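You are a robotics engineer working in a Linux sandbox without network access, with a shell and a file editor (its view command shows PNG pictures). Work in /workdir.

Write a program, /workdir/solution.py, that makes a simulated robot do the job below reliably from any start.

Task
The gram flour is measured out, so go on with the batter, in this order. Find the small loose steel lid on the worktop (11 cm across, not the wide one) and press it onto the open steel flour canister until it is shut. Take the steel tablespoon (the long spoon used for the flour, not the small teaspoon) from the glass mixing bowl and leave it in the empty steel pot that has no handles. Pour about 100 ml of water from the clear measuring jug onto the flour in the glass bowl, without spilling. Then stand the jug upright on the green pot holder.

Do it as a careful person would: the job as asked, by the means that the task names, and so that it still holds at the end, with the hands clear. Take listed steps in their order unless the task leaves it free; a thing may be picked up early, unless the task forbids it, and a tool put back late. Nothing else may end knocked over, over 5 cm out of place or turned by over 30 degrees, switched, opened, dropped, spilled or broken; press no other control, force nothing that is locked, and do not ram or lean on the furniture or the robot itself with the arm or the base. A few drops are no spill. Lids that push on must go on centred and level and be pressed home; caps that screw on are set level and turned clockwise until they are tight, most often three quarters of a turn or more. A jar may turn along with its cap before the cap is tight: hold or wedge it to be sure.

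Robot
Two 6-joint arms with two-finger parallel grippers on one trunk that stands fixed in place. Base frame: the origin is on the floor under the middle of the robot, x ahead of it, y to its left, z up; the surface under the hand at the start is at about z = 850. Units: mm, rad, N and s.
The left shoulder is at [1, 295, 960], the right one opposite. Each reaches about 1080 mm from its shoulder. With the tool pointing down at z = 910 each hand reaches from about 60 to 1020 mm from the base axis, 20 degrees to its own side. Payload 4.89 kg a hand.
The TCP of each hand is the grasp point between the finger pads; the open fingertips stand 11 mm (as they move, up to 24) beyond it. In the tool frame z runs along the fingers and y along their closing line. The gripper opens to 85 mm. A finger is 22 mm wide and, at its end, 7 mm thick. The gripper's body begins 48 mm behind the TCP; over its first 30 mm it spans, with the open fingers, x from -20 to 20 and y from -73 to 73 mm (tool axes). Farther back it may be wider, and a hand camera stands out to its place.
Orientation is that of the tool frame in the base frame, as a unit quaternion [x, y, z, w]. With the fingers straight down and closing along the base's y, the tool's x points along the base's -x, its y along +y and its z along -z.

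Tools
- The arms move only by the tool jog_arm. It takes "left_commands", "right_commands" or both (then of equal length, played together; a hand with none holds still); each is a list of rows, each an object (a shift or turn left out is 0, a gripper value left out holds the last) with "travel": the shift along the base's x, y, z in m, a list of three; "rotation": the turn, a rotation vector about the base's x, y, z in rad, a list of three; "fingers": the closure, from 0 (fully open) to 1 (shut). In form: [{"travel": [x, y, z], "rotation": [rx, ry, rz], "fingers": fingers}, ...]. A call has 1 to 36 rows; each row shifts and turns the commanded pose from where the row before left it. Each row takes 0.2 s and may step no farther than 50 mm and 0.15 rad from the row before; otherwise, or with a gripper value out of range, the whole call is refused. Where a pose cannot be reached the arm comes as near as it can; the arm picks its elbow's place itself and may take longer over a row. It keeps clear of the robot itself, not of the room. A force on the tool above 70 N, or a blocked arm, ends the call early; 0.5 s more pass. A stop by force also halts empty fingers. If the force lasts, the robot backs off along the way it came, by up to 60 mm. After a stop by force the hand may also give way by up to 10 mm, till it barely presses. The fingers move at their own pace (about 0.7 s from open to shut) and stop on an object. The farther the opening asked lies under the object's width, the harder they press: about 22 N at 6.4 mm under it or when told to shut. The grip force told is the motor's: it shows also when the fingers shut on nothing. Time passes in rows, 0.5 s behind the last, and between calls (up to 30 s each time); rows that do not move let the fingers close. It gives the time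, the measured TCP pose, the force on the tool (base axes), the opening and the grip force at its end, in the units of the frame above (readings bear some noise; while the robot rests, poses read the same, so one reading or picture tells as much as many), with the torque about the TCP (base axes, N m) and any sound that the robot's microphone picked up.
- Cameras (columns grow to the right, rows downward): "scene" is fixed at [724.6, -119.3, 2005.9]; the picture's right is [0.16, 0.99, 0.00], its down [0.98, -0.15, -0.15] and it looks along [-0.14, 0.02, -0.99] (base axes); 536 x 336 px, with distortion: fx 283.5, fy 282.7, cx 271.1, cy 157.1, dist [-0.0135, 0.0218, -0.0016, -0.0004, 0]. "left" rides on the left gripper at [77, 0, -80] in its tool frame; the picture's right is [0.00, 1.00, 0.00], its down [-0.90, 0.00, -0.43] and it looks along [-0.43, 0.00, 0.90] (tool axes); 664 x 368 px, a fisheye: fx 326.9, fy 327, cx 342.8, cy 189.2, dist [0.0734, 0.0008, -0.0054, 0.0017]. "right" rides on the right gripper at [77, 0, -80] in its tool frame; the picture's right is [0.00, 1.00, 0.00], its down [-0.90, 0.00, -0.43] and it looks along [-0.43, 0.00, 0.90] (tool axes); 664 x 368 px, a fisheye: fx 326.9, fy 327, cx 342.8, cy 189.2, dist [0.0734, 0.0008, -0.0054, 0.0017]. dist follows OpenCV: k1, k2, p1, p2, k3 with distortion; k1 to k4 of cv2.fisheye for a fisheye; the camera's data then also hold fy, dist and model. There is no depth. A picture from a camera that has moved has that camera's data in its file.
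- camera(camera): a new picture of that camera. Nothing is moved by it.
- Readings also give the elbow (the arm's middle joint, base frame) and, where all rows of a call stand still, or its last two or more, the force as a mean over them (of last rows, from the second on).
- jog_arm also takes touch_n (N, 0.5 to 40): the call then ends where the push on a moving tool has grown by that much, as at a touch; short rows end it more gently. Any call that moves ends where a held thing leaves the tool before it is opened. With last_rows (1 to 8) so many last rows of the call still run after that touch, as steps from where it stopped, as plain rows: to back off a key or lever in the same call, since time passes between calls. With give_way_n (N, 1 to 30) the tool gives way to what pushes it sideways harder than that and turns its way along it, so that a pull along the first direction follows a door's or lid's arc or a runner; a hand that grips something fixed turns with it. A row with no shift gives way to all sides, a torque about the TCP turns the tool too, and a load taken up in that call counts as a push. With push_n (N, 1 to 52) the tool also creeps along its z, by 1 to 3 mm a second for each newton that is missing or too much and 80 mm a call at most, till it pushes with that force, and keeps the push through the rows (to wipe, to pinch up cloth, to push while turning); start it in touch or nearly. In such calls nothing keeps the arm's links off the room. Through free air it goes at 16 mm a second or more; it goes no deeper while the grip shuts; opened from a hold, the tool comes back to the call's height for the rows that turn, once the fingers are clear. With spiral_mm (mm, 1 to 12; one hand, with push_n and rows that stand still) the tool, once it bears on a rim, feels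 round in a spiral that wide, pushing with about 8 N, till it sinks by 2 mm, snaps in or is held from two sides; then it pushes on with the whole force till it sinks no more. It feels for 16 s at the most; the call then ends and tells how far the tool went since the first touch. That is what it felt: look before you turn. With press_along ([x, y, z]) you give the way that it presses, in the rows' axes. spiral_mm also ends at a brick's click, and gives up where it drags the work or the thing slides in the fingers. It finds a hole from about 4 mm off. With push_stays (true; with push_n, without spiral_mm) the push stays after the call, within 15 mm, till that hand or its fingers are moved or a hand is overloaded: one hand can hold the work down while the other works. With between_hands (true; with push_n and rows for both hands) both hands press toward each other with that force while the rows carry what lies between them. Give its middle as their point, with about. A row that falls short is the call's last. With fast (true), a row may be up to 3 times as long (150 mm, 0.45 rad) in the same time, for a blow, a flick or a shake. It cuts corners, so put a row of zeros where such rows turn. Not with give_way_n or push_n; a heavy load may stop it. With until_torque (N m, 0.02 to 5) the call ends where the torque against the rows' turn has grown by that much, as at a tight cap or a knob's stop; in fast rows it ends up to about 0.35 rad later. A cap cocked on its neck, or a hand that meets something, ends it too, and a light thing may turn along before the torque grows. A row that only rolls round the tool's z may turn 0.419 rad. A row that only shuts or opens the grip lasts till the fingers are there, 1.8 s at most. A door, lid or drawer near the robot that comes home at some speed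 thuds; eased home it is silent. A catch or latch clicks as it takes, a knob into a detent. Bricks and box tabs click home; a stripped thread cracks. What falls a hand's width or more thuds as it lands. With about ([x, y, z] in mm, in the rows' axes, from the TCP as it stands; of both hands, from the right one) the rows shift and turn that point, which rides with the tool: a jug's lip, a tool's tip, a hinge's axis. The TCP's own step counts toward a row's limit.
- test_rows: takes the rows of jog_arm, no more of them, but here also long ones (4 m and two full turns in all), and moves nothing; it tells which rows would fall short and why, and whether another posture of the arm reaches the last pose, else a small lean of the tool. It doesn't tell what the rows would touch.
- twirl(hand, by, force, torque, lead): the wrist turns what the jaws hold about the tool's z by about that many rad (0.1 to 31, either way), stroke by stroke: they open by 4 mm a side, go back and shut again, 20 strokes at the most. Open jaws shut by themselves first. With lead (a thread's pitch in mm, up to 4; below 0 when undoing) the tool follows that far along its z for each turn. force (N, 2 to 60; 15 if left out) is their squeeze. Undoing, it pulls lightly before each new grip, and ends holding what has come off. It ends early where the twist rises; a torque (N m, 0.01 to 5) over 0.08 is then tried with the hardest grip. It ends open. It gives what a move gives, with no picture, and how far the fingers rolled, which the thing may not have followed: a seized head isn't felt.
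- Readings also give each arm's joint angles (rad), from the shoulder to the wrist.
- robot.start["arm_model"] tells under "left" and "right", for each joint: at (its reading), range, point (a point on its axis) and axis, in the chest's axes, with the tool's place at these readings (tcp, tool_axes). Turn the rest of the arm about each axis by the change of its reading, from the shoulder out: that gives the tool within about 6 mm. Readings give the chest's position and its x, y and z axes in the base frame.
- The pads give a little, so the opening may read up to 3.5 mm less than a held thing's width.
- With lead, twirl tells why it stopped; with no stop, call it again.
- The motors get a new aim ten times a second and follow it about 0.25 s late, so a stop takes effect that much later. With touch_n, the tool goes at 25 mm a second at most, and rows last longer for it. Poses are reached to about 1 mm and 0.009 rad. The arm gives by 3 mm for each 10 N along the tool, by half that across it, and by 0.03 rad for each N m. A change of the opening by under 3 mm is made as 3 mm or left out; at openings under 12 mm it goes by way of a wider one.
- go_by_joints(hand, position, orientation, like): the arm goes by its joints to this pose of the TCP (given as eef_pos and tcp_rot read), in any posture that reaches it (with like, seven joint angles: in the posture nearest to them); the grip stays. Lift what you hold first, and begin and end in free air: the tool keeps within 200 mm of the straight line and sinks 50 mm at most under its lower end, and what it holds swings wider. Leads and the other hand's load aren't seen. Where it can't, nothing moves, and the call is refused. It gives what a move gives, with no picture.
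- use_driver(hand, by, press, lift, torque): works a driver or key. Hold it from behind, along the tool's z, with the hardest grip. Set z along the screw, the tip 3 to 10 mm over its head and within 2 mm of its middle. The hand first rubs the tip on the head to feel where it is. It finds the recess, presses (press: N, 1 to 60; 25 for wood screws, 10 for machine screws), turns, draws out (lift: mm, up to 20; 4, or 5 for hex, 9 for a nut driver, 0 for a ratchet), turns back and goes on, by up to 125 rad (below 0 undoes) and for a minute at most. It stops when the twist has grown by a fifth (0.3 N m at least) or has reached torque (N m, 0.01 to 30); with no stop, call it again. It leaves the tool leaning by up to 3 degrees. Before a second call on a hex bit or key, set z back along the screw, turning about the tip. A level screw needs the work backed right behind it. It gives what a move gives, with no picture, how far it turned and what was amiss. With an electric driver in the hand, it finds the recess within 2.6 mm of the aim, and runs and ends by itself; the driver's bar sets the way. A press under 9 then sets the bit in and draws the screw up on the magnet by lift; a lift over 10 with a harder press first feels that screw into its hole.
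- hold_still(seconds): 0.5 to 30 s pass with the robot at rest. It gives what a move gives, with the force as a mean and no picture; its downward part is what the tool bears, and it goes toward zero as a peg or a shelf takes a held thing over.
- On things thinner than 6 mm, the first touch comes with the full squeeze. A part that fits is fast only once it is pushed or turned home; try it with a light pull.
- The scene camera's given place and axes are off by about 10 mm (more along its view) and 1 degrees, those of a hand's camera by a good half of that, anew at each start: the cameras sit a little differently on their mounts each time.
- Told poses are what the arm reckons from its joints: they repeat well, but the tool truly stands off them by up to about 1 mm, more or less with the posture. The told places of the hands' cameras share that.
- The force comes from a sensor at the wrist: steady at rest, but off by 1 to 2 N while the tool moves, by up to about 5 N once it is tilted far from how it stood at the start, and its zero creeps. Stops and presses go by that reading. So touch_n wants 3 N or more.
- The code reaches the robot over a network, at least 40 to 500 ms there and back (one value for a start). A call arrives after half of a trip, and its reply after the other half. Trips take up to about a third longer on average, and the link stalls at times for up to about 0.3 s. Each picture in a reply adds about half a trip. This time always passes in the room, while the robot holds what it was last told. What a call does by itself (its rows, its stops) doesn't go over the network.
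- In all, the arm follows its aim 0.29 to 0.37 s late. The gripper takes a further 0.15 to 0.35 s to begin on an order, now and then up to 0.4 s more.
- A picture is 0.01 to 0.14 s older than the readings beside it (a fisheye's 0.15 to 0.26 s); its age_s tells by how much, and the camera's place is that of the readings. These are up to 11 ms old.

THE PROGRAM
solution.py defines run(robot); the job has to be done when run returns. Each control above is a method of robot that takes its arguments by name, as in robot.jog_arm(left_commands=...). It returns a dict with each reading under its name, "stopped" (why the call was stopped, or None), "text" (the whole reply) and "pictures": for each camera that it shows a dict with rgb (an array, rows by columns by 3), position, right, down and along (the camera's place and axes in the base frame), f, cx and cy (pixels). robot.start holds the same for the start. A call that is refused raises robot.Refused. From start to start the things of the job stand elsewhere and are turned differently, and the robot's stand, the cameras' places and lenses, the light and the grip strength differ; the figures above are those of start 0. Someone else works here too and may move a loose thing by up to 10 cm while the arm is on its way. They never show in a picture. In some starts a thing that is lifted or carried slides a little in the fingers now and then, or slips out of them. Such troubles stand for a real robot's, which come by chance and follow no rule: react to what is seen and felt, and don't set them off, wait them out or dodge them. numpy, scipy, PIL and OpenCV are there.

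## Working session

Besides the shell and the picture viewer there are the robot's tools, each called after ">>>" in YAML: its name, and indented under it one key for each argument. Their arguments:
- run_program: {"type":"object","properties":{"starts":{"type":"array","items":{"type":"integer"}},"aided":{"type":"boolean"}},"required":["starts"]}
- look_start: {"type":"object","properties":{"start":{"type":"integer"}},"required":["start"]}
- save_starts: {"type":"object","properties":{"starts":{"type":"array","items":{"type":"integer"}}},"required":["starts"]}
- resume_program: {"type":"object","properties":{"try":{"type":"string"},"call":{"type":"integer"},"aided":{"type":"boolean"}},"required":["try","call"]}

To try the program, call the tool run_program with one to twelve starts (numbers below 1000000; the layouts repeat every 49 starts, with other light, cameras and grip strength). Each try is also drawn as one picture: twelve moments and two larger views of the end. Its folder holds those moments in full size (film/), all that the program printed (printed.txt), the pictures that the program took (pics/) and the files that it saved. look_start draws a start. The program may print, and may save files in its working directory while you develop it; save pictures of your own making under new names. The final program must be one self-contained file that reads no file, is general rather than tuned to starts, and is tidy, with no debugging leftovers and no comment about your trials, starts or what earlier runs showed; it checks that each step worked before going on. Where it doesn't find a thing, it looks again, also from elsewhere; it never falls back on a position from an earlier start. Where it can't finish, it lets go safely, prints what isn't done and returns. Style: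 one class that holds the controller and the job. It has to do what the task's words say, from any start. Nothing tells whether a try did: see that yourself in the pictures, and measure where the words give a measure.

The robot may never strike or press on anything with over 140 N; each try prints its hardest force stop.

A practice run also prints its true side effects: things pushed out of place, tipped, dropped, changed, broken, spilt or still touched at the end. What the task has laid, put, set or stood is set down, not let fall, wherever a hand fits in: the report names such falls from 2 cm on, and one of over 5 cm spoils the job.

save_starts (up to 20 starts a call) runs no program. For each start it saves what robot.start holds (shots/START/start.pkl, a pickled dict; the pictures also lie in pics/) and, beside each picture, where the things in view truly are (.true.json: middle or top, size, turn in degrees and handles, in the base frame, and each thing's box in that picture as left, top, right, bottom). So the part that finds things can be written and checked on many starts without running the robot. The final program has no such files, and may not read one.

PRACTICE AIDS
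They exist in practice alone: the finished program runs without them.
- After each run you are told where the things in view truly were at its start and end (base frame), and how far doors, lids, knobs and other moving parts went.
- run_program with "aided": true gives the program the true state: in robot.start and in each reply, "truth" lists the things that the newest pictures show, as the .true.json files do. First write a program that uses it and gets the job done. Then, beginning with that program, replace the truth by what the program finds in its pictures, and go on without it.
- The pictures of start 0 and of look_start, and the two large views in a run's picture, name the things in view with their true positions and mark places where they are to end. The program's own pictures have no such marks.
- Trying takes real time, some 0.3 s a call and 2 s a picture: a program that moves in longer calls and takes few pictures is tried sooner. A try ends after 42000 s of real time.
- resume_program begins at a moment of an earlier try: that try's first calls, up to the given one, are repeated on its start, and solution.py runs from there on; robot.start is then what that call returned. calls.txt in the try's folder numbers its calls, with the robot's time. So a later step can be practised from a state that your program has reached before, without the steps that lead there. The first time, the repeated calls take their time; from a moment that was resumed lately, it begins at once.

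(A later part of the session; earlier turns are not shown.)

```bash
cd /workdir; ls; ls runs | tail -20
```

```text
dev
pics
runs
shots
solution.py
start0
viz
027_start24
027_start47
027_start9
028_start35
028_start40
028_start43
028_start47
028_start9
029_start14
029_start17
029_start2
029_start32
029_start34
029_start36
029_start37
029_start39
029_start41
029_start42
029_start5
029_start6
```

```bash
cd /workdir; sed -n 1,420p dev/main.py
```

```text
"""Shuts the flour canister, moves the tablespoon into the pot, pours 100 ml of
water onto the flour and stands the jug on the pot holder.

Lengths are in mm and angles in degrees; places are in the robot's base frame.
A pose is a pair of a position and a rotation matrix.
"""
from contextlib import suppress

import cv2
import numpy as np
from scipy.ndimage import gaussian_filter1d
from scipy.optimize import least_squares
from scipy.spatial.transform import Rotation

X, Y, Z = np.eye(3)
HANDS = ("left", "right")
SHOULDER = {"left": np.array([60.0, 420.0, 960.0]), "right": np.array([60.0, -420.0, 960.0])}
CAMERA = np.array([77.0, 0.0, -80.0])  # in the tool frame
GAZE = 18.5  # from the tool's axis to a line of sight that is clear of the fingers
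TOP = 850.0  # the worktop

HEIGHT = {"lid": 15.0, "canister": 125.0, "pot": 88.0, "bowl": 80.6, "jug": 145.5, "pot holder": 12.0}
RIMS = {"lid": (36.3, 53.6), "canister": (50.9,), "pot": (66.8, 77.8), "bowl": (91.0,), "jug": (59.2,)}  # radii
# How each thing looks from above, ring by ring: feature, height, inner and outer radius, weight.
LOOKS = {
    "lid": [("edge", 15, 54, 56, 1), ("edge", 17, 34, 36, 0.3), ("bright", 16, 0, 52, 1),
            ("bright", 16, 61, 72, -1), ("yellow", 16, 0, 52, -1)],
    "canister": [("edge", 125, 51, 53, 1), ("yellow", 125, 0, 48, 1), ("yellow", 125, 57, 66, -0.5),
                 ("bright", 125, 0, 48, -0.3), ("green", 125, 0, 48, -1), ("red", 125, 0, 48, -1)],
    "pot": [("edge", 88, 77, 79, 1), ("edge", 88, 68, 70, 0.5), ("bright", 88, 71, 77, 1),
            ("bright", 88, 84, 92, -0.5), ("yellow", 88, 0, 75, -1), ("green", 88, 0, 75, -1)],
    "bowl": [("edge", 81, 88, 92, 1), ("yellow", 35, 25, 55, 1), ("bright", 35, 0, 55, 1),
             ("bright", 35, 70, 85, -0.5)],
    "jug": [("edge", 145, 58, 61, 1), ("edge", 45, 47, 52, 1), ("pale", 45, 0, 42, 1),
            ("bright", 45, 0, 42, -0.5), ("bright", 45, 58, 80, -1), ("pale", 45, 75, 95, -1)],
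    "pot holder": [("green", 12, 0, 90, 1), ("green", 12, 115, 140, -1)],
}
# The least likeness, and the least share of its rims on edges, for a thing to count as seen.
LEAST = {"lid": (1.1, 0.55), "canister": (0.6, 0.6), "pot": (0.85, 0.4), "bowl": (1.3, 0.55),
         "jug": (0.1, 0.5), "pot holder": (0.55, 0.0)}

LID_GRIP = (48.0, 15.5)  # a TCP's distance from the held lid's axis, and its height over the lid's lower edge
LID_LEAN = 16.0  # of each hand, away from the other
LID_TILT = 8.0  # at which the lid is hooked over the rim
JUG_LIP = np.array([73.5, 0.0, 145.0])  # in the jug's frame: x toward the spout, z up from its foot
POUR_WAY = -100.0  # the spout's bearing at which the right arm reaches through the whole pour
POUR_ML = 100.0


# Geometry

def unit(v):
    return np.asarray(v, float) / np.linalg.norm(v)


def heading(degrees):
    return np.array([np.cos(np.radians(degrees)), np.sin(np.radians(degrees)), 0.0])


def bearing(v):
    return np.degrees(np.arctan2(v[1], v[0]))


def wrapped(degrees):
    return (degrees + 180) % 360 - 180


def at_height(p, z):
    return np.array([p[0], p[1], z], float)


def apart(p, q):
    """The distance between two places as seen from above."""
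    return np.hypot(p[0] - q[0], p[1] - q[1])


def turned(axis, degrees):
    return Rotation.from_rotvec(np.radians(degrees) * np.asarray(axis, float)).as_matrix()


def rotvec(R):
    return Rotation.from_matrix(R).as_rotvec()


def frame(z, x):
    z = unit(z)
    x = unit(x - z * (z @ x))
    return np.column_stack([x, np.cross(z, x), z])


def leaning(side, degrees):
    """The tool pointing down with its camera on that side, its wrist leaning that way by so much."""
    return turned(np.cross(Z, heading(side)), degrees) @ frame(-Z, heading(side))


def backed(pose, distance):
    return pose[0] - distance * pose[1][:, 2], pose[1]


def raised(pose, distance):
    return pose[0] + distance * Z, pose[1]


def posture(hand, p, R):
    """For a tool pose: the arm's stretch (817 mm at most), its last joint's angle (rad) and its wrist link."""
    side = 1.0 if hand == "left" else -1.0
    wrist = p - 241.8 * R[:, 2] - SHOULDER[hand]
    swing = bearing(wrist) + side * np.degrees(np.arcsin(133.6 / max(np.hypot(*wrist[:2]), 140.0)))
    across = heading(swing + 90.0)
    link = unit(np.cross(R[:, 2], across))
    stretch = np.linalg.norm(wrist - 99.8 * link + side * 133.6 * across)
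    return stretch, np.arctan2(link @ R[:, 1], -link @ R[:, 0]), link


def leeway(hand, poses):
    """How far, in about mm, the arm stays from the limits of its reach and roll along these poses."""
    stretch, roll = np.array([posture(hand, *pose)[:2] for pose in poses]).T
    widest = max(np.abs(roll).max(), np.abs(np.diff(roll)).max(initial=0))
    return min(805 - stretch.max(), 100 * (3.0 - widest))


def homeward(hand, p):
    return bearing(SHOULDER[hand] - p)


def viewpoint(hand, target, distance, side, slant):
    """A tool pose within reach whose camera sees the target, as nearly as may be from the side and slant asked."""
    options = [(more, share) for more in range(0, 45, 3) for share in (1, 0.75, 0.5, 0.25, 0)]
    for more, share in sorted(options, key=lambda option: option[0] + 30 * (1 - option[1])):
        way, angle = homeward(hand, target) + share * side, min(slant + more, 55)
        R = leaning(way, angle - GAZE)
        p = target + distance * turned(np.cross(Z, heading(way)), angle) @ Z - R @ CAMERA
        if leeway(hand, [(p, R)]) > 8:
            return p, R
    return None


def shares(count, ease=False, rest=0):
    """The parts of a way that are done after each row, with rows of rest at the end."""
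    count = max(1, int(np.ceil(count * (1.6 if ease else 1))))
    u = np.arange(1, count + 1) / count
    return np.r_[(1 - np.cos(np.pi * u)) / 2 if ease else u, np.ones(rest)]


def rows_between(a, b, step, turn):
    """How many rows of so many mm and rad lie between two poses."""
    return max(np.linalg.norm(b[0] - a[0]) / step, np.linalg.norm(rotvec(b[1] @ a[1].T)) / turn)


def straight(start, goal, parts):
    """The poses at these parts of the straight way from one pose to another."""
    shift, turn = goal[0] - start[0], rotvec(goal[1] @ start[1].T)
    return [(start[0] + u * shift, Rotation.from_rotvec(u * turn).as_matrix() @ start[1]) for u in parts]


def sweep(hand, start, goal, count):
    """Poses on a straight way that turn the tool the way round that its last joint allows."""
    (p0, R0), (p1, R1) = start, goal
    roll0, roll1 = posture(hand, p0, R0)[1], posture(hand, p1, R1)[1]
    path = []
    for u in shares(count):
        p, z, roll = p0 + u * (p1 - p0), unit(R0[:, 2] + u * (R1[:, 2] - R0[:, 2])), roll0 + u * (roll1 - roll0)
        link = posture(hand, p, frame(z, X))[2]
        path.append((p, frame(z, -np.cos(roll) * link - np.sin(roll) * np.cross(z, link))))
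    return path


# Pictures

def make_view(picture):
    """A picture with its camera's axes and the colour and edge maps that the finders use."""
    rgb = cv2.GaussianBlur(picture["rgb"].astype(np.float32), (0, 0), 0.6)
    red, green, blue = np.moveaxis(rgb, 2, 0)
    white = float(np.clip(np.percentile(rgb.mean(2), 98), 130, 255))
    grey, value = rgb.mean(2) / white, rgb.max(2) + 30
    dv, du = np.gradient(grey)
    gain = 1 / (du * du + dv * dv + 0.008 ** 2)
    midtone = np.clip(1 - np.abs(np.log(np.maximum(grey, 0.01) / 0.4)) / 0.8, 0, 1)
    greenness = np.clip((green - np.maximum(red, blue)) / value / 0.15, 0, 1)
    return dict(picture, axes=np.column_stack([picture[k] for k in ("right", "down", "along")]),
                grey=grey, blue=picture["rgb"][..., 2].astype(np.float32) / white,
                grain=cv2.GaussianBlur(np.dstack([(du * du - dv * dv) * gain, 2 * du * dv * gain]), (0, 0), 1.2),
                bright=np.clip((grey - 0.2) / 0.35, 0, 1) * (1 - greenness),
                pale=midtone * np.clip(1.5 - 8 * np.ptp(rgb, axis=2) / value, 0, 1),
                yellow=np.clip((np.minimum(red, green) - blue) / value / 0.2, 0, 1),
                green=greenness,
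                red=np.clip((red - np.maximum(green, blue)) / value / 0.25, 0, 1))


def remounted(view, mount):
    """The view with its camera shifted and turned in its own axes."""
    axes = view["axes"]
    return dict(view, position=view["position"] + axes @ mount[:3], axes=axes @ turned(mount[3:6], 1))


def project(view, points):
    x, y, z = np.moveaxis((points - view["position"]) @ view["axes"], -1, 0)
    k = view["dist"]
    if view["model"] == "fisheye":
        r = np.hypot(x, y) + 1e-9
        angle = np.arctan2(r, z)
        scale = angle * np.polyval([*k[::-1], 1], angle ** 2) / r
        u, v = x * scale, y * scale
    else:
        x, y = x / z, y / z
        r2 = x * x + y * y
        scale = np.polyval([k[4], k[1], k[0], 1], r2)
        u = x * scale + 2 * k[2] * x * y + k[3] * (r2 + 2 * x * x)
        v = y * scale + 2 * k[3] * x * y + k[2] * (r2 + 2 * y * y)
    return np.stack([view["f"] * u + view["cx"], view["fy"] * v + view["cy"]], -1)


def pick(image, pixels):
    """The image's values at a table of pixels."""
    return np.concatenate([cv2.remap(image, pixels[first:first + 30000].astype(np.float32), None, cv2.INTER_LINEAR,
                                     borderMode=cv2.BORDER_REPLICATE) for first in range(0, len(pixels), 30000)])


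def inside(view, pixels):
    height, width = view["grey"].shape
    return ((pixels > 1) & (pixels < [width - 2, height - 2])).all(-1)


def ring(centre, radius, height=0.0, side=0.0, half=178.0):
    """Points on a level circle over a centre, or on its arc to both sides of a bearing."""
    angles = np.radians(np.linspace(side - half, side + half, round(half / 2) + 1))
    return centre + np.column_stack([radius * np.cos(angles), radius * np.sin(angles), np.full_like(angles, height)])


def likeness(view, name, centre, half, cell):
    """A map of how much the worktop round a centre looks like the thing, and the places of the map's cells."""
    pad = int(max(term[3] for term in LOOKS[name]) / cell) + 3
    steps = np.arange(-int(half / cell) - pad, int(half / cell) + pad + 1) * cell
    gx, gy = np.meshgrid(centre[0] + steps, centre[1] + steps, indexing="ij")
    kx, ky = np.meshgrid(*[np.arange(-pad, pad + 1) * cell] * 2, indexing="ij")
    radius = np.hypot(kx, ky) + 1e-9
    score = 0
    for feature, height, inner, outer, weight in LOOKS[name]:
        pixels = project(view, np.dstack([gx, gy, np.full_like(gx, centre[2] + height)]))
        seen = inside(view, pixels).astype(np.float32)
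        band = np.clip(np.minimum(radius - inner, outer - radius) / cell + 1, 0, 1)
        band /= band.sum()
        if feature == "edge":
            dx, dy = np.gradient(cv2.GaussianBlur(pick(view["grey"], pixels), (0, 0), 0.7))
            gain = seen / (dx * dx + dy * dy + 0.012 ** 2)
            term = (cv2.filter2D((dx * dx - dy * dy) * gain, -1, band * (kx * kx - ky * ky) / radius ** 2)
                    + cv2.filter2D(2 * dx * dy * gain, -1, band * 2 * kx * ky / radius ** 2))
        else:
            term = cv2.filter2D(pick(view[feature], pixels) * seen, -1, band)
        score = score + weight * term / np.maximum(cv2.filter2D(seen, -1, band), 0.7)
    core = np.s_[pad:-pad, pad:-pad]
    return score[core], np.dstack([gx, gy, np.full_like(gx, centre[2])])[core]


def candidates(views, name, centre, half, cell, count):
    """The likeliest places of a thing, each with its likeness."""
    maps = [likeness(view, name, centre, half, cell) for view in views]
    score, places = np.mean([score for score, _ in maps], axis=0), maps[0][1]
    found = []
    for _ in range(count):
        best = np.unravel_index(score.argmax(), score.shape)
        found.append((score[best], places[best]))
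        score[np.linalg.norm(places - places[best], axis=2) < 50] = -9
    return found


def alignment(view, curves):
    """How well the picture's edges run along each of these curves, from -1 to 1."""
    pixels = project(view, curves)
    tangent = np.gradient(pixels, axis=-2)
    angle = 2 * np.arctan2(tangent[..., 1], tangent[..., 0])
    grain = pick(view["grain"], pixels)
    return -((grain[..., 0] * np.cos(angle) + grain[..., 1] * np.sin(angle)) * inside(view, pixels)).mean(-1)


def trace(view, curve, reach, line):
    """The strongest edges (or thin bright lines) near a curve: their pixels, normals and clearness."""
    pixels = project(view, curve)
    tangent = np.gradient(pixels, axis=0)
    tangent /= np.linalg.norm(tangent, axis=1, keepdims=True) + 1e-9
    normal = tangent[:, ::-1] * [1, -1]
    offsets = np.arange(-reach - 4, reach + 4.01, 0.25)
    strip = pixels[:, None] + offsets[:, None] * normal[:, None]
    image = view["blue" if line else "grey"]
    profile = np.mean([pick(image, strip + s * tangent[:, None]) for s in (-1.5, 0, 1.5)], axis=0)
    if line:
        profile = gaussian_filter1d(profile, 2, axis=1)
        middle, before, after = profile[:, 16:-16], profile[:, 6:-26], profile[:, 26:-6]
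        energy = np.maximum(middle - np.maximum(before, after) / 2 - (before + after) / 4, 0) / 3
    else:
        energy = gaussian_filter1d(np.abs(np.gradient(profile, 0.25, axis=1)), 4.5, axis=1)[:, 16:-16]
    offsets = offsets[16:-16]
    best = (energy * (1 - 0.3 * (offsets / reach) ** 2)).argmax(1)
    strength = energy[np.arange(len(best)), best]
    clear = strength ** 2 / (strength ** 2 + 0.012 ** 2) * inside(view, pixels) * (np.abs(offsets[best]) < reach)
    return pixels + offsets[best, None] * normal, normal, clear


def fit_edges(model, guess, spread, reaches=(6, 4, 2.5, 2.5), line=False):
    """Fits model(values) -> [(view, curve), ...] to the pictures.

    Gives the values and the share of the curves that lies on edges."""
    guess, spread = np.asarray(guess, float), np.asarray(spread, float)

    def gaps(x):
        return ((np.concatenate([project(view, curve) for view, curve in model(x)]) - found) * normal).sum(1)

    def misfit(x):
        gap = gaps(x) * clear / (reach / 4)
        return np.r_[np.sign(gap) * np.sqrt(np.log1p(gap * gap)) * reach / 4, (x - guess) / spread]

    values = guess
    for reach in reaches:
        found, normal, clear = map(np.concatenate, zip(*[trace(*part, reach, line) for part in model(values)]))
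        values = least_squares(misfit, values, x_scale=spread, max_nfev=12).x
    return values, np.mean(clear * (np.abs(gaps(values)) < 1.2))


# Finding things

def fit_rims(name, views, guess):
    """The foot of a round thing that stands near the guess, and how well its rims fit."""
    def rims(x):
        return [(view, ring(at_height(x, guess[2]), radius * x[2], HEIGHT[name]))
                for view in views for radius in RIMS[name]]

    values, quality = fit_edges(rims, (*guess[:2], 1), (5, 5, 0.02), line=name == "canister")
    return at_height(values, guess[2]), quality * (abs(values[2] - 1) < 0.11)


def spot(name, views, guess, half=140):
    """Where the thing stands within so far of the guess, or None."""
    for score, place in candidates(views, name, guess, half, 1.25, 3):
        place, quality = fit_rims(name, views, place) if name in RIMS else (place, 1.0)
        if score >= LEAST[name][0] and quality >= LEAST[name][1]:
            return place
    return None


def fit_mount(views, guess):
    """How a hand's camera truly sits, from views of the canister's rim; None if they don't agree."""
    radius, height = RIMS["canister"][0], HEIGHT["canister"]
    sightings = []
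    for view in views:
        start = candidates([view], "canister", guess, 40, 1.25, 1)[0][1]
        foot, _ = fit_edges(lambda x: [(view, ring(x, radius, height))], start, (5, 5, 8), (8, 5, 3, 2.5), True)
        sightings.append((foot + height * Z - view["position"]) @ view["axes"])

    def misfit(x):
        cameras = [remounted(view, x) for view in views]
        rims = [camera["position"] + camera["axes"] @ seen for camera, seen in zip(cameras, sightings)]
        return np.r_[(np.array(rims) - at_height(x[6:], TOP + height)).ravel(), x[:3] / 6, x[3:6] / 0.6]

    rough = least_squares(misfit, np.r_[np.zeros(6), guess[:2]], loss="soft_l1")
    values, quality = fit_edges(
        lambda x: [(remounted(view, x), ring(at_height(x[6:], TOP), radius, height)) for view in views],
        rough.x, (2, 2, 2, 0.2, 0.2, 0.2, 2, 2), (3, 2.5), True)
    return values[:6] if quality > 0.65 else None


def fit_lid(views, centre, tilt=np.zeros(3)):
    """From both hands' views: the middle of the lid's lower edge and its tilt (a rotation vector), or None."""
    def outline(x):
        Q = turned(at_height(x[3:5], 0), 1)
        curves = []
        for view in views:
            side = bearing(view["position"] - centre)
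            middle = x[:3] + x[5] * heading(side + 90)  # the two cameras may disagree a little sideways
            curves += [(view, middle + ring(np.zeros(3), radius, height, side, half) @ Q.T)
                       for radius, height, half in ((36.7, 15.9, 128), (55.3, 15.3, 28), (56.0, 0.0, 24))]
        return curves

    fits = [fit_edges(outline, np.r_[centre + dz * Z, tilt[:2], 0], (4, 4, 4, 2, 2, 1), (7, 4, 2.5, 2.5))
            for dz in (0, -4, 4)]
    values, quality = max(fits, key=lambda fit: fit[1])
    return (values[:3], at_height(values[3:5], 0)) if quality > 0.52 else None


def handle_outline(tip, way, pitch, half_width=9.2):
    """The end of the spoon's handle, which rises by pitch toward its tip. Takes arrays of poses too."""
    arc, run = np.radians(np.arange(-90, 91, 22.5)), np.linspace(12, 42, 10)
    back = np.r_[run[::-1], 9.2 - 9.2 * np.cos(arc), run]
    aside = half_width * np.r_[-np.ones(10), np.sin(arc), np.ones(10)]
    way, pitch = np.radians(way)[..., None], np.radians(pitch)[..., None]
    level = back * np.cos(pitch)
    offsets = np.broadcast_arrays(-level * np.cos(way) - aside * np.sin(way),
                                  -level * np.sin(way) + aside * np.cos(way), -back * np.sin(pitch))
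    return tip[..., None, :] + np.stack(offsets, -1)


def fit_handle(views, guess):
    """The tip, bearing and pitch of the spoon's handle near a guess of them, and how well they fit."""
    return fit_edges(lambda x: [(view, handle_outline(x[:3], x[3], x[4])) for view in views],
                     guess, (5, 5, 5, 5, 5), (7, 4, 2.5, 2.5))


def spot_handle(views, vessel, centre, sides=np.arange(0, 360, 1.5)):
    """The tip, bearing and pitch of a spoon's handle that sticks out over a vessel's rim, or None."""
    side, beyond, skew, slope = (grid.ravel() for grid in np.meshgrid(
        sides, np.arange(14, 60, 5.0), np.arange(-27, 28, 9.0), (0.5, 0.77)))
    radius = RIMS[vessel][-1] + beyond
    tips = centre + np.column_stack([radius * np.cos(np.radians(side)), radius * np.sin(np.radians(side)),
                                     HEIGHT[vessel] + slope * beyond])
    score = 0
    for view in views:
        edge, within, around = (handle_outline(tips, side + skew, 26.0, width) for width in (9.2, 4, 14))
        contrast = pick(view["bright"], project(view, within)) - pick(view["bright"], project(view, around))
        score = score + alignment(view, edge) + 0.5 * contrast.mean(1)
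    fits = [fit_handle(views, np.r_[tips[i], side[i] + skew[i], 26]) for i in np.argsort(-score)[:3]]
    handle, quality = max(fits, key=lambda fit: fit[1])
    return handle if quality > 0.45 else None


def on_jug(points, foot, way):
    """Points of the jug's own frame, for a jug that stands there with its spout that way."""
    return foot + points @ turned(Z, way).T


def jug_rim(half=178.0, spout=11.6):
    angles = np.linspace(-half, half, round(half / 2) + 1)
```

```bash
cd /workdir; sed -n 420,800p dev/main.py
```

```text
    angles = np.linspace(-half, half, round(half / 2) + 1)
    return ring(np.zeros(3), RIMS["jug"][0] + spout * np.exp(-(angles / 17.5) ** 2), HEIGHT["jug"], 0, half)


def fit_jug(views, foot, way):
    """The jug's foot and the bearing of its spout near a guess of them, and how well they fit."""
    values, quality = fit_edges(lambda x: [(view, on_jug(jug_rim(), x[:3], x[3])) for view in views],
                                np.r_[foot, way], (4, 4, 3 if len(views) > 1 else 0.3, 5))
    return values[:3], values[3], quality


def spout_way(views, foot):
    """The rough bearing of the jug's spout, told by the spout and by the handle opposite."""
    ways = np.arange(0, 360, 4.0)

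    def all_round(points):
        return np.array([on_jug(points, foot, way) for way in ways])

    def handle(aside):
        return all_round(np.linspace([-86, aside, 135], [-62, aside, 135], 8))

    score = 0
    for view in views:
        score = score + alignment(view, all_round(jug_rim(32))) - alignment(view, all_round(jug_rim(16, 0)))
        for sign in (-1, 1):
            sheen = pick(view["grey"], project(view, handle(5 * sign))).mean(1).clip(0, 0.5)
            score = score + (alignment(view, handle(11.8 * sign)) + sheen) / 2
    return ways[score.argmax()]


def water_in_jug(views, foot):
    """The water in the standing jug in ml, from the height of its surface over its floor; None if unclear."""
    floor, depths = 3.1, []

    def bore(level):
        return 47.8 + 0.073 * level

    for view in views:
        side = bearing(view["position"] - foot)
        base, sure = fit_edges(lambda x: [(view, ring(at_height(x, foot[2]), bore(floor), floor, side, 72))],
                               foot[:2], (4, 4), (5, 2.5, 2.5))
        base, levels = at_height(base, foot[2]), np.arange(20, 110, 0.5)
        score = alignment(view, np.array([ring(base, bore(level), level, side, 120) for level in levels]))
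        (level,), clear = fit_edges(lambda x: [(view, ring(base, bore(x[0]), x[0], side, 120))],
                                    [levels[score.argmax()]], [3], (3, 2.5))
        if sure > 0.5 and clear > 0.4:
            depths.append(level)
    if len(depths) < 2 or np.ptp(depths) > 1.6:
        return None
    return np.pi * (bore(np.mean(depths)) ** 3 - bore(floor) ** 3) / (3 * 0.073) / 1000


# Planning grips

def lid_hands(side, centre, tilt=0.0, standoff=0.0):
    """Both hands' poses on the lid: the right one on that side, the left one opposite and raised by tilt."""
    Q = turned(np.cross(Z, heading(side)), tilt)
    return {hand: (centre + Q @ ((LID_GRIP[0] + standoff) * heading(way) + LID_GRIP[1] * Z), Q @ leaning(way, LID_LEAN))
            for hand, way in (("right", side), ("left", side + 180))}


def lid_course(side, lid, canister, standoff):
    """The hands' poses at the corners of the lid's way to the canister."""
    rim = canister + HEIGHT["canister"] * Z
    return [lid_hands(side, *place, standoff) for place in
            ((lid + 150 * Z, 0), (lid, 0), (lid + 150 * Z, 0), (rim + 100 * Z, 0), (rim, LID_TILT), (rim, 0))]


def lid_sides(lid, canister):
    """The sides from which the right hand may take the lid, best first: clear of the canister and in reach."""
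    balls = np.array([(0, sign * y, z, r) for sign in (-1, 1) for y, z, r in ((56, -40, 20), (54, -70, 20), (42, 0, 12))]
                     + [(0, 0, -100, 43), (77, 0, -88, 30), (45, 0, -100, 28)])

    def merit(side):
        room = min((apart((p + balls[:, :3] @ R.T).T, canister) - 52 - balls[:, 3]).min()
                   for standoff in (0, 8) for p, R in lid_hands(side, lid, 0, standoff).values())
        reach = min(leeway(hand, [poses[hand] for poses in lid_course(side, lid, canister, 0)]) for hand in HANDS)
        return min(30, room, 2 * reach + 12) - 0.05 * abs(side + 70)

    return sorted(range(-180, 20, 3), key=merit, reverse=True)


def rim_pinch(angle, lean, sign, height):
    """A grip on the jug's wall, in the jug's frame: so far round from the spout, leaning along the wall."""
    out = heading(angle)
    along = sign * np.cross(Z, out)
    back = unit(Z + 0.09 * out) * np.cos(np.radians(lean)) + along * np.sin(np.radians(lean))
    return 56 * out + height * Z, frame(-back, along)


def holding(grip, foot, way):
    """The tool's pose for that grip on an upright jug."""
    return on_jug(grip[0], foot, way), turned(Z, way) @ grip[1]


def tipping(grip, bowl, tilt):
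    """The tool's pose for that grip with the jug tilted so far, its lip over the flour."""
    forward = heading(POUR_WAY)
    Q = turned(np.cross(Z, forward), tilt) @ turned(Z, POUR_WAY)
    lip = bowl - 10 * (forward + X) + Z * np.interp(tilt, (0, 30, 48, 60, 70), (255, 200, 150, 128, 115))
    return lip + Q @ (grip[0] - JUG_LIP), Q @ grip[1]


def tilt_that_keeps(ml):
    """The tool's tilt at which the jug keeps so much water."""
    return 58 + (412 - ml) / 21.8


def jug_course(foot, way, goal, turn, u):
    """The jug's foot and bearing part of the way to a goal; it turns mostly once it has left its place."""
    return foot + u * (goal - foot), way + u * u * turn


def plan_jug_carry(foot, way, goal, turns, others):
    """An upright grip and one of these turns that keep the arm in reach and the handle off the other things."""
    def merit(plan):
        grip, turn = plan
        course = [jug_course(foot, way, goal, turn, u) for u in np.linspace(0, 1, 11)]
        poses = [raised(holding(grip, *place), 30) for place in course]
        bulk = np.array([p + R @ part - place[0] for (p, R), place in zip(poses, course)
                         for part in ((107, 0, -90), (0, 73, -60), (0, -73, -60))])
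        room = min(apart(base - 100 * heading(spout), other) - radius
                   for base, spout in course[1:] for other, radius in others)
        return (10 * min(20, leeway("right", [backed(poses[0], 40)] + poses) - 10) + 5 * min(25, room)
                + bulk[:, 1].min() - 0.3 * bulk[:, 0].max() - 0.2 * abs(turn))

    grips = [rim_pinch(side * angle, 0, sign, 115) for angle in (65, 90, 115, 140) for side in (-1, 1) for sign in (-1, 1)]
    return max(((grip, turn) for grip in grips for turn in turns), key=merit)


class Cook:
    """Drives the two arms and does the job."""

    def __init__(self, robot):
        self.robot = robot
        self.state = dict(robot.start)
        self.aim = {hand: self.pose(hand) for hand in HANDS}
        self.mount = {camera: np.zeros(6) for camera in HANDS + ("scene",)}
        self.scene = None
        self.at = {}  # where each thing was last seen
        self.spout = 0.0
        # The lid between the hands: each hand's side, the lid's middle and tilt, and the trim of each hand's aim.
        self.sides, self.lid, self.trim, self.rest_force = {}, None, {}, 0.0

    def work(self):
        steps = [(self.close_canister, "press the lid onto the canister"),
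                 (self.move_spoon, "leave the tablespoon in the pot"),
                 (self.pour_water, "pour 100 ml of water onto the flour"),
                 (self.stand_jug, "stand the jug on the pot holder")]
        for done, (step, _) in enumerate(steps):
            try:
                step()
            except (RuntimeError, self.robot.Refused) as trouble:
                print(f"Stopped: {trouble}. Not done: {'; '.join(task for _, task in steps[done:])}.")
                with suppress(self.robot.Refused):
                    self.let_go()
                break
        with suppress(self.robot.Refused):
            self.park(*HANDS)

    # Readings and motion

    def pose(self, hand):
        return (np.array(self.state[hand + "_eef_pos"], float),
                Rotation.from_quat(self.state[hand + "_tcp_rot"]).as_matrix())

    def force(self, hand):
        return np.array(self.state[hand + "_force"], float)

    def width(self):
        return self.state["right_gripper_width"]

    def holds(self):
        """Whether something is pinched in the right hand."""
        return 1.5 < self.width() < 25 and self.state["right_grip_force"] > 5

    def rows(self, paths):
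        """The commands that take the hands from where they are aimed through these poses."""
        return {hand + "_commands": [{"travel": ((p - p0) / 1000).tolist(), "rotation": rotvec(R @ R0.T).tolist()}
                                     for (p0, R0), (p, R) in zip([self.aim[hand]] + path, path)]
                for hand, path in paths.items()}

    def play(self, paths, fingers=None, **options):
        """Runs the hands through these poses, one to a row. Gives the reason if they did not get there."""
        stop = None
        while not stop and any(paths.values()):
            lead = shares(max(rows_between(self.aim[hand], path[0], 49, 0.145) for hand, path in paths.items()))
            paths = {hand: straight(self.aim[hand], path[0], lead) + path[1:] for hand, path in paths.items()}
            commands = self.rows({hand: path[:36] for hand, path in paths.items()})
            if fingers is not None:
                for rows in commands.values():
                    rows[0]["fingers"] = fingers
            self.state.update(self.robot.jog_arm(**commands, **options))
            stop = self.state["stopped"]
            for hand, path in paths.items():
                self.aim[hand], paths[hand] = path[:36][-1], path[36:]
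                gap = np.linalg.norm(self.pose(hand)[0] - self.aim[hand][0]) - 0.6 * np.linalg.norm(self.force(hand))
                if self.state["stopped"] or gap > 4:
                    self.aim[hand] = self.pose(hand)
                if gap > 15 and not stop and not paths[hand]:
                    stop = "out of reach"
        return stop

    def move(self, goals, step=35.0, rest=0, **options):
        """Moves the hands straight to these poses, by so many mm a row."""
        parts = shares(max(rows_between(self.aim[hand], goal, step, 0.1) for hand, goal in goals.items()), rest=rest)
        return self.play({hand: straight(self.aim[hand], goal, parts) for hand, goal in goals.items()}, **options)

    def shift(self, hand, by, **options):
        return self.move({hand: (self.aim[hand][0] + by, self.aim[hand][1])}, **options)

    def settle(self, goals):
        """Moves to these poses in free air and takes out what the arms are off by."""
        self.move(goals, step=25, rest=1)
        self.aim.update({hand: self.pose(hand) for hand in goals})
        self.move(goals, rest=1)

    def travel(self, goals, fingers=None):
        """Takes the hands to these poses, high over the things on the worktop."""
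        count = 1
        for hand, goal in goals.items():
            path = [self.aim[hand]] + sweep(hand, self.aim[hand], goal, 20)
            turn = max(np.linalg.norm(rotvec(b[1] @ a[1].T)) for a, b in zip(path, path[1:]))
            count = max(count, 20 * turn / 0.13, np.linalg.norm(goal[0] - path[0][0]) / 45)
        stop = self.play({hand: sweep(hand, self.aim[hand], goal, count) + [goal] * 2
                          for hand, goal in goals.items()}, fingers)
        self.aim.update({hand: self.pose(hand) for hand in goals})
        return stop

    def grip(self, hand, fingers):
        self.play({hand: [self.aim[hand]] * 3}, fingers)

    def withdraw(self, *hands):
        """Draws the hands back along their fingers till they are over everything on the worktop."""
        self.aim.update({hand: self.pose(hand) for hand in hands})
        goals = {hand: backed(self.aim[hand], np.clip(TOP + 230 - self.aim[hand][0][2], 0, 230)) for hand in hands}
        for _ in range(3):
            if not self.move(goals, step=15):
                return

    def park(self, *hands, aside=420.0):
        if min(self.pose(hand)[0][2] for hand in hands) < TOP + 175:
            self.withdraw(*hands)
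        self.travel({hand: (np.array([410.0, aside if hand == "left" else -aside, TOP + 470]), leaning(180, 0))
                     for hand in hands}, 0.0)

    def carry_along(self, path):
        """Takes what the right hand holds through these poses. False if it was lost or met something."""
        for _ in range(4):
            stop = self.play({"right": path})
            if not stop or "left the tool" not in stop or not self.holds():
                return not stop and self.holds()
            path = path[np.argmin([rows_between(self.aim["right"], pose, 50, 0.15) for pose in path]):]
        return False

    def carry(self, goal, step, rest=0):
        parts = shares(rows_between(self.aim["right"], goal, step, 0.07), ease=True, rest=rest)
        return self.carry_along(straight(self.aim["right"], goal, parts))

    def set_down(self, depth, fingers):
        """Lowers what the right hand holds till it touches, opens the hand and draws it back."""
        if self.holds():
            self.shift("right", -depth * Z, step=3, touch_n=4)
        self.grip("right", fingers)
        self.withdraw("right")

    def let_go(self):
        """Puts down whatever is still held."""
        if self.lid is not None:
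            self.put_lid_back()
        elif self.holds():
            self.set_down(self.pose("right")[0][2] - TOP - 25, 0.5)

    # Looking

    def view(self, camera):
        self.state.update(self.robot.camera(camera=camera))
        return remounted(make_view(self.state["pictures"][camera]), self.mount[camera])

    def look(self, hand, target, distance, side=0.0, slant=GAZE):
        """A view of the target, from a side counted from that of the hand's shoulder."""
        pose = viewpoint(hand, target, distance, side, slant)
        if pose is not None:
            self.travel({hand: pose}, 0.0)
        return self.view(hand)

    def survey(self, aside=230.0):
        self.park(*HANDS, aside=aside)
        self.scene = self.view("scene")
        self.park(*HANDS)

    def watch(self, name, hand, guess, side=0.0):
        """Looks for a thing near a guess till it is seen twice in one place. Gives that place or None."""
        for looks in range(5):
            distance = 300 if name in ("lid", "canister", "pot") else 340
            view = self.look(hand, guess + 0.7 * HEIGHT[name] * Z, distance, side, 25 if guess[0] > 650 else GAZE)
            place = spot(name, [view], guess)
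            if place is None or (looks and apart(place, guess) < 5):
                return place
            guess = place
        return None

    def find(self, name, hand):
        """Finds a thing where it was last seen, or else where the scene camera suggests."""
        for attempt, (aside, side) in enumerate(((230, 0), (230, -40), (480, 40))):
            if attempt or self.scene is None:
                self.survey(aside)
            guesses = [self.at[name]] if name in self.at else []
            guesses += [place for _, place in candidates([self.scene], name, (680, 30, TOP), 480, 3.0, 3)]
            for guess in guesses:
                place = self.watch(name, hand, guess, side)
                if place is not None:
                    self.at[name] = place
                    return place
        raise RuntimeError(f"the {name} was not found")

    def calibrate(self, hand):
        """Learns how the hand's camera sits by looking at the canister's rim from several sides."""
        for attempt in range(3):
            canister = self.find("canister", hand)
            views = [self.look(hand, canister + HEIGHT["canister"] * Z, distance + 15 * attempt, side, slant)
                     for distance, side, slant in ((300, 0, 15), (180, -90, 27), (170, 0, 32), (180, 90, 27))]
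            mount = fit_mount(views, canister)
            if mount is not None:
                self.mount[hand] = mount
                return
            del self.at["canister"]
        raise RuntimeError(f"the {hand} camera could not be calibrated")

    # The lid. It is wider than a gripper opens, so each hand's two fingertips bear on one side of it.

    def close_canister(self):
        self.calibrate("right")
        self.park("right")
        self.calibrate("left")
        for _ in range(5):
            if self.take_lid() and self.seat_lid():
                self.press_lid()
                return
            self.put_lid_back()
            self.park("right")
        raise RuntimeError("the lid could not be set on the canister")

    def lid_hands(self, centre, tilt=0.0, standoff=0.0):
        return lid_hands(self.sides["right"], centre, tilt, standoff)

    def choose_sides(self, lid, canister):
        """Picks the best grip on the lid with which the arms stay clear of each other all the way."""
        sides = lid_sides(lid, canister)

        def clear(side):
            course = lid_course(side, lid, canister, -4)
            paths = {hand: sweep(hand, self.aim[hand], course[0][hand], 12) + [poses[hand] for poses in course[1:]]
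                     for hand in HANDS}
            return "would fall short" not in self.robot.test_rows(**self.rows(paths))["text"]

        side = next(filter(clear, sides[:25]), sides[0])
        self.sides = {"right": side, "left": side + 180}

    def steer_lid(self, course):
        """Runs the held lid through these places and tilts. False if the hands were stopped."""
        poses = [self.lid_hands(*place) for place in course]
        stop = self.play({hand: [(pose[hand][0] + self.trim[hand], pose[hand][1]) for pose in poses] for hand in HANDS})
        self.lid = course[-1]
        if stop:
            off = np.mean([self.pose(hand)[0] - poses[-1][hand][0] for hand in HANDS], axis=0)
            self.lid = (self.lid[0] + off, self.lid[1])
        return not stop

    def carry_lid(self, centre, tilt=0.0, step=1.0, rest=0):
        """Takes the lid straight there, going on after a stop only if it is still in the hands."""
        for _ in range(3):
            start, tilted = self.lid
            count = max(np.linalg.norm(centre - start), 1.2 * abs(tilt - tilted)) / step
            if self.steer_lid([(start + u * (centre - start), tilted + u * (tilt - tilted))
                               for u in shares(count, rest=rest)]):
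                return True
            if self.held_lid([self.view(hand) for hand in HANDS]) is None:
                break
        return False
```

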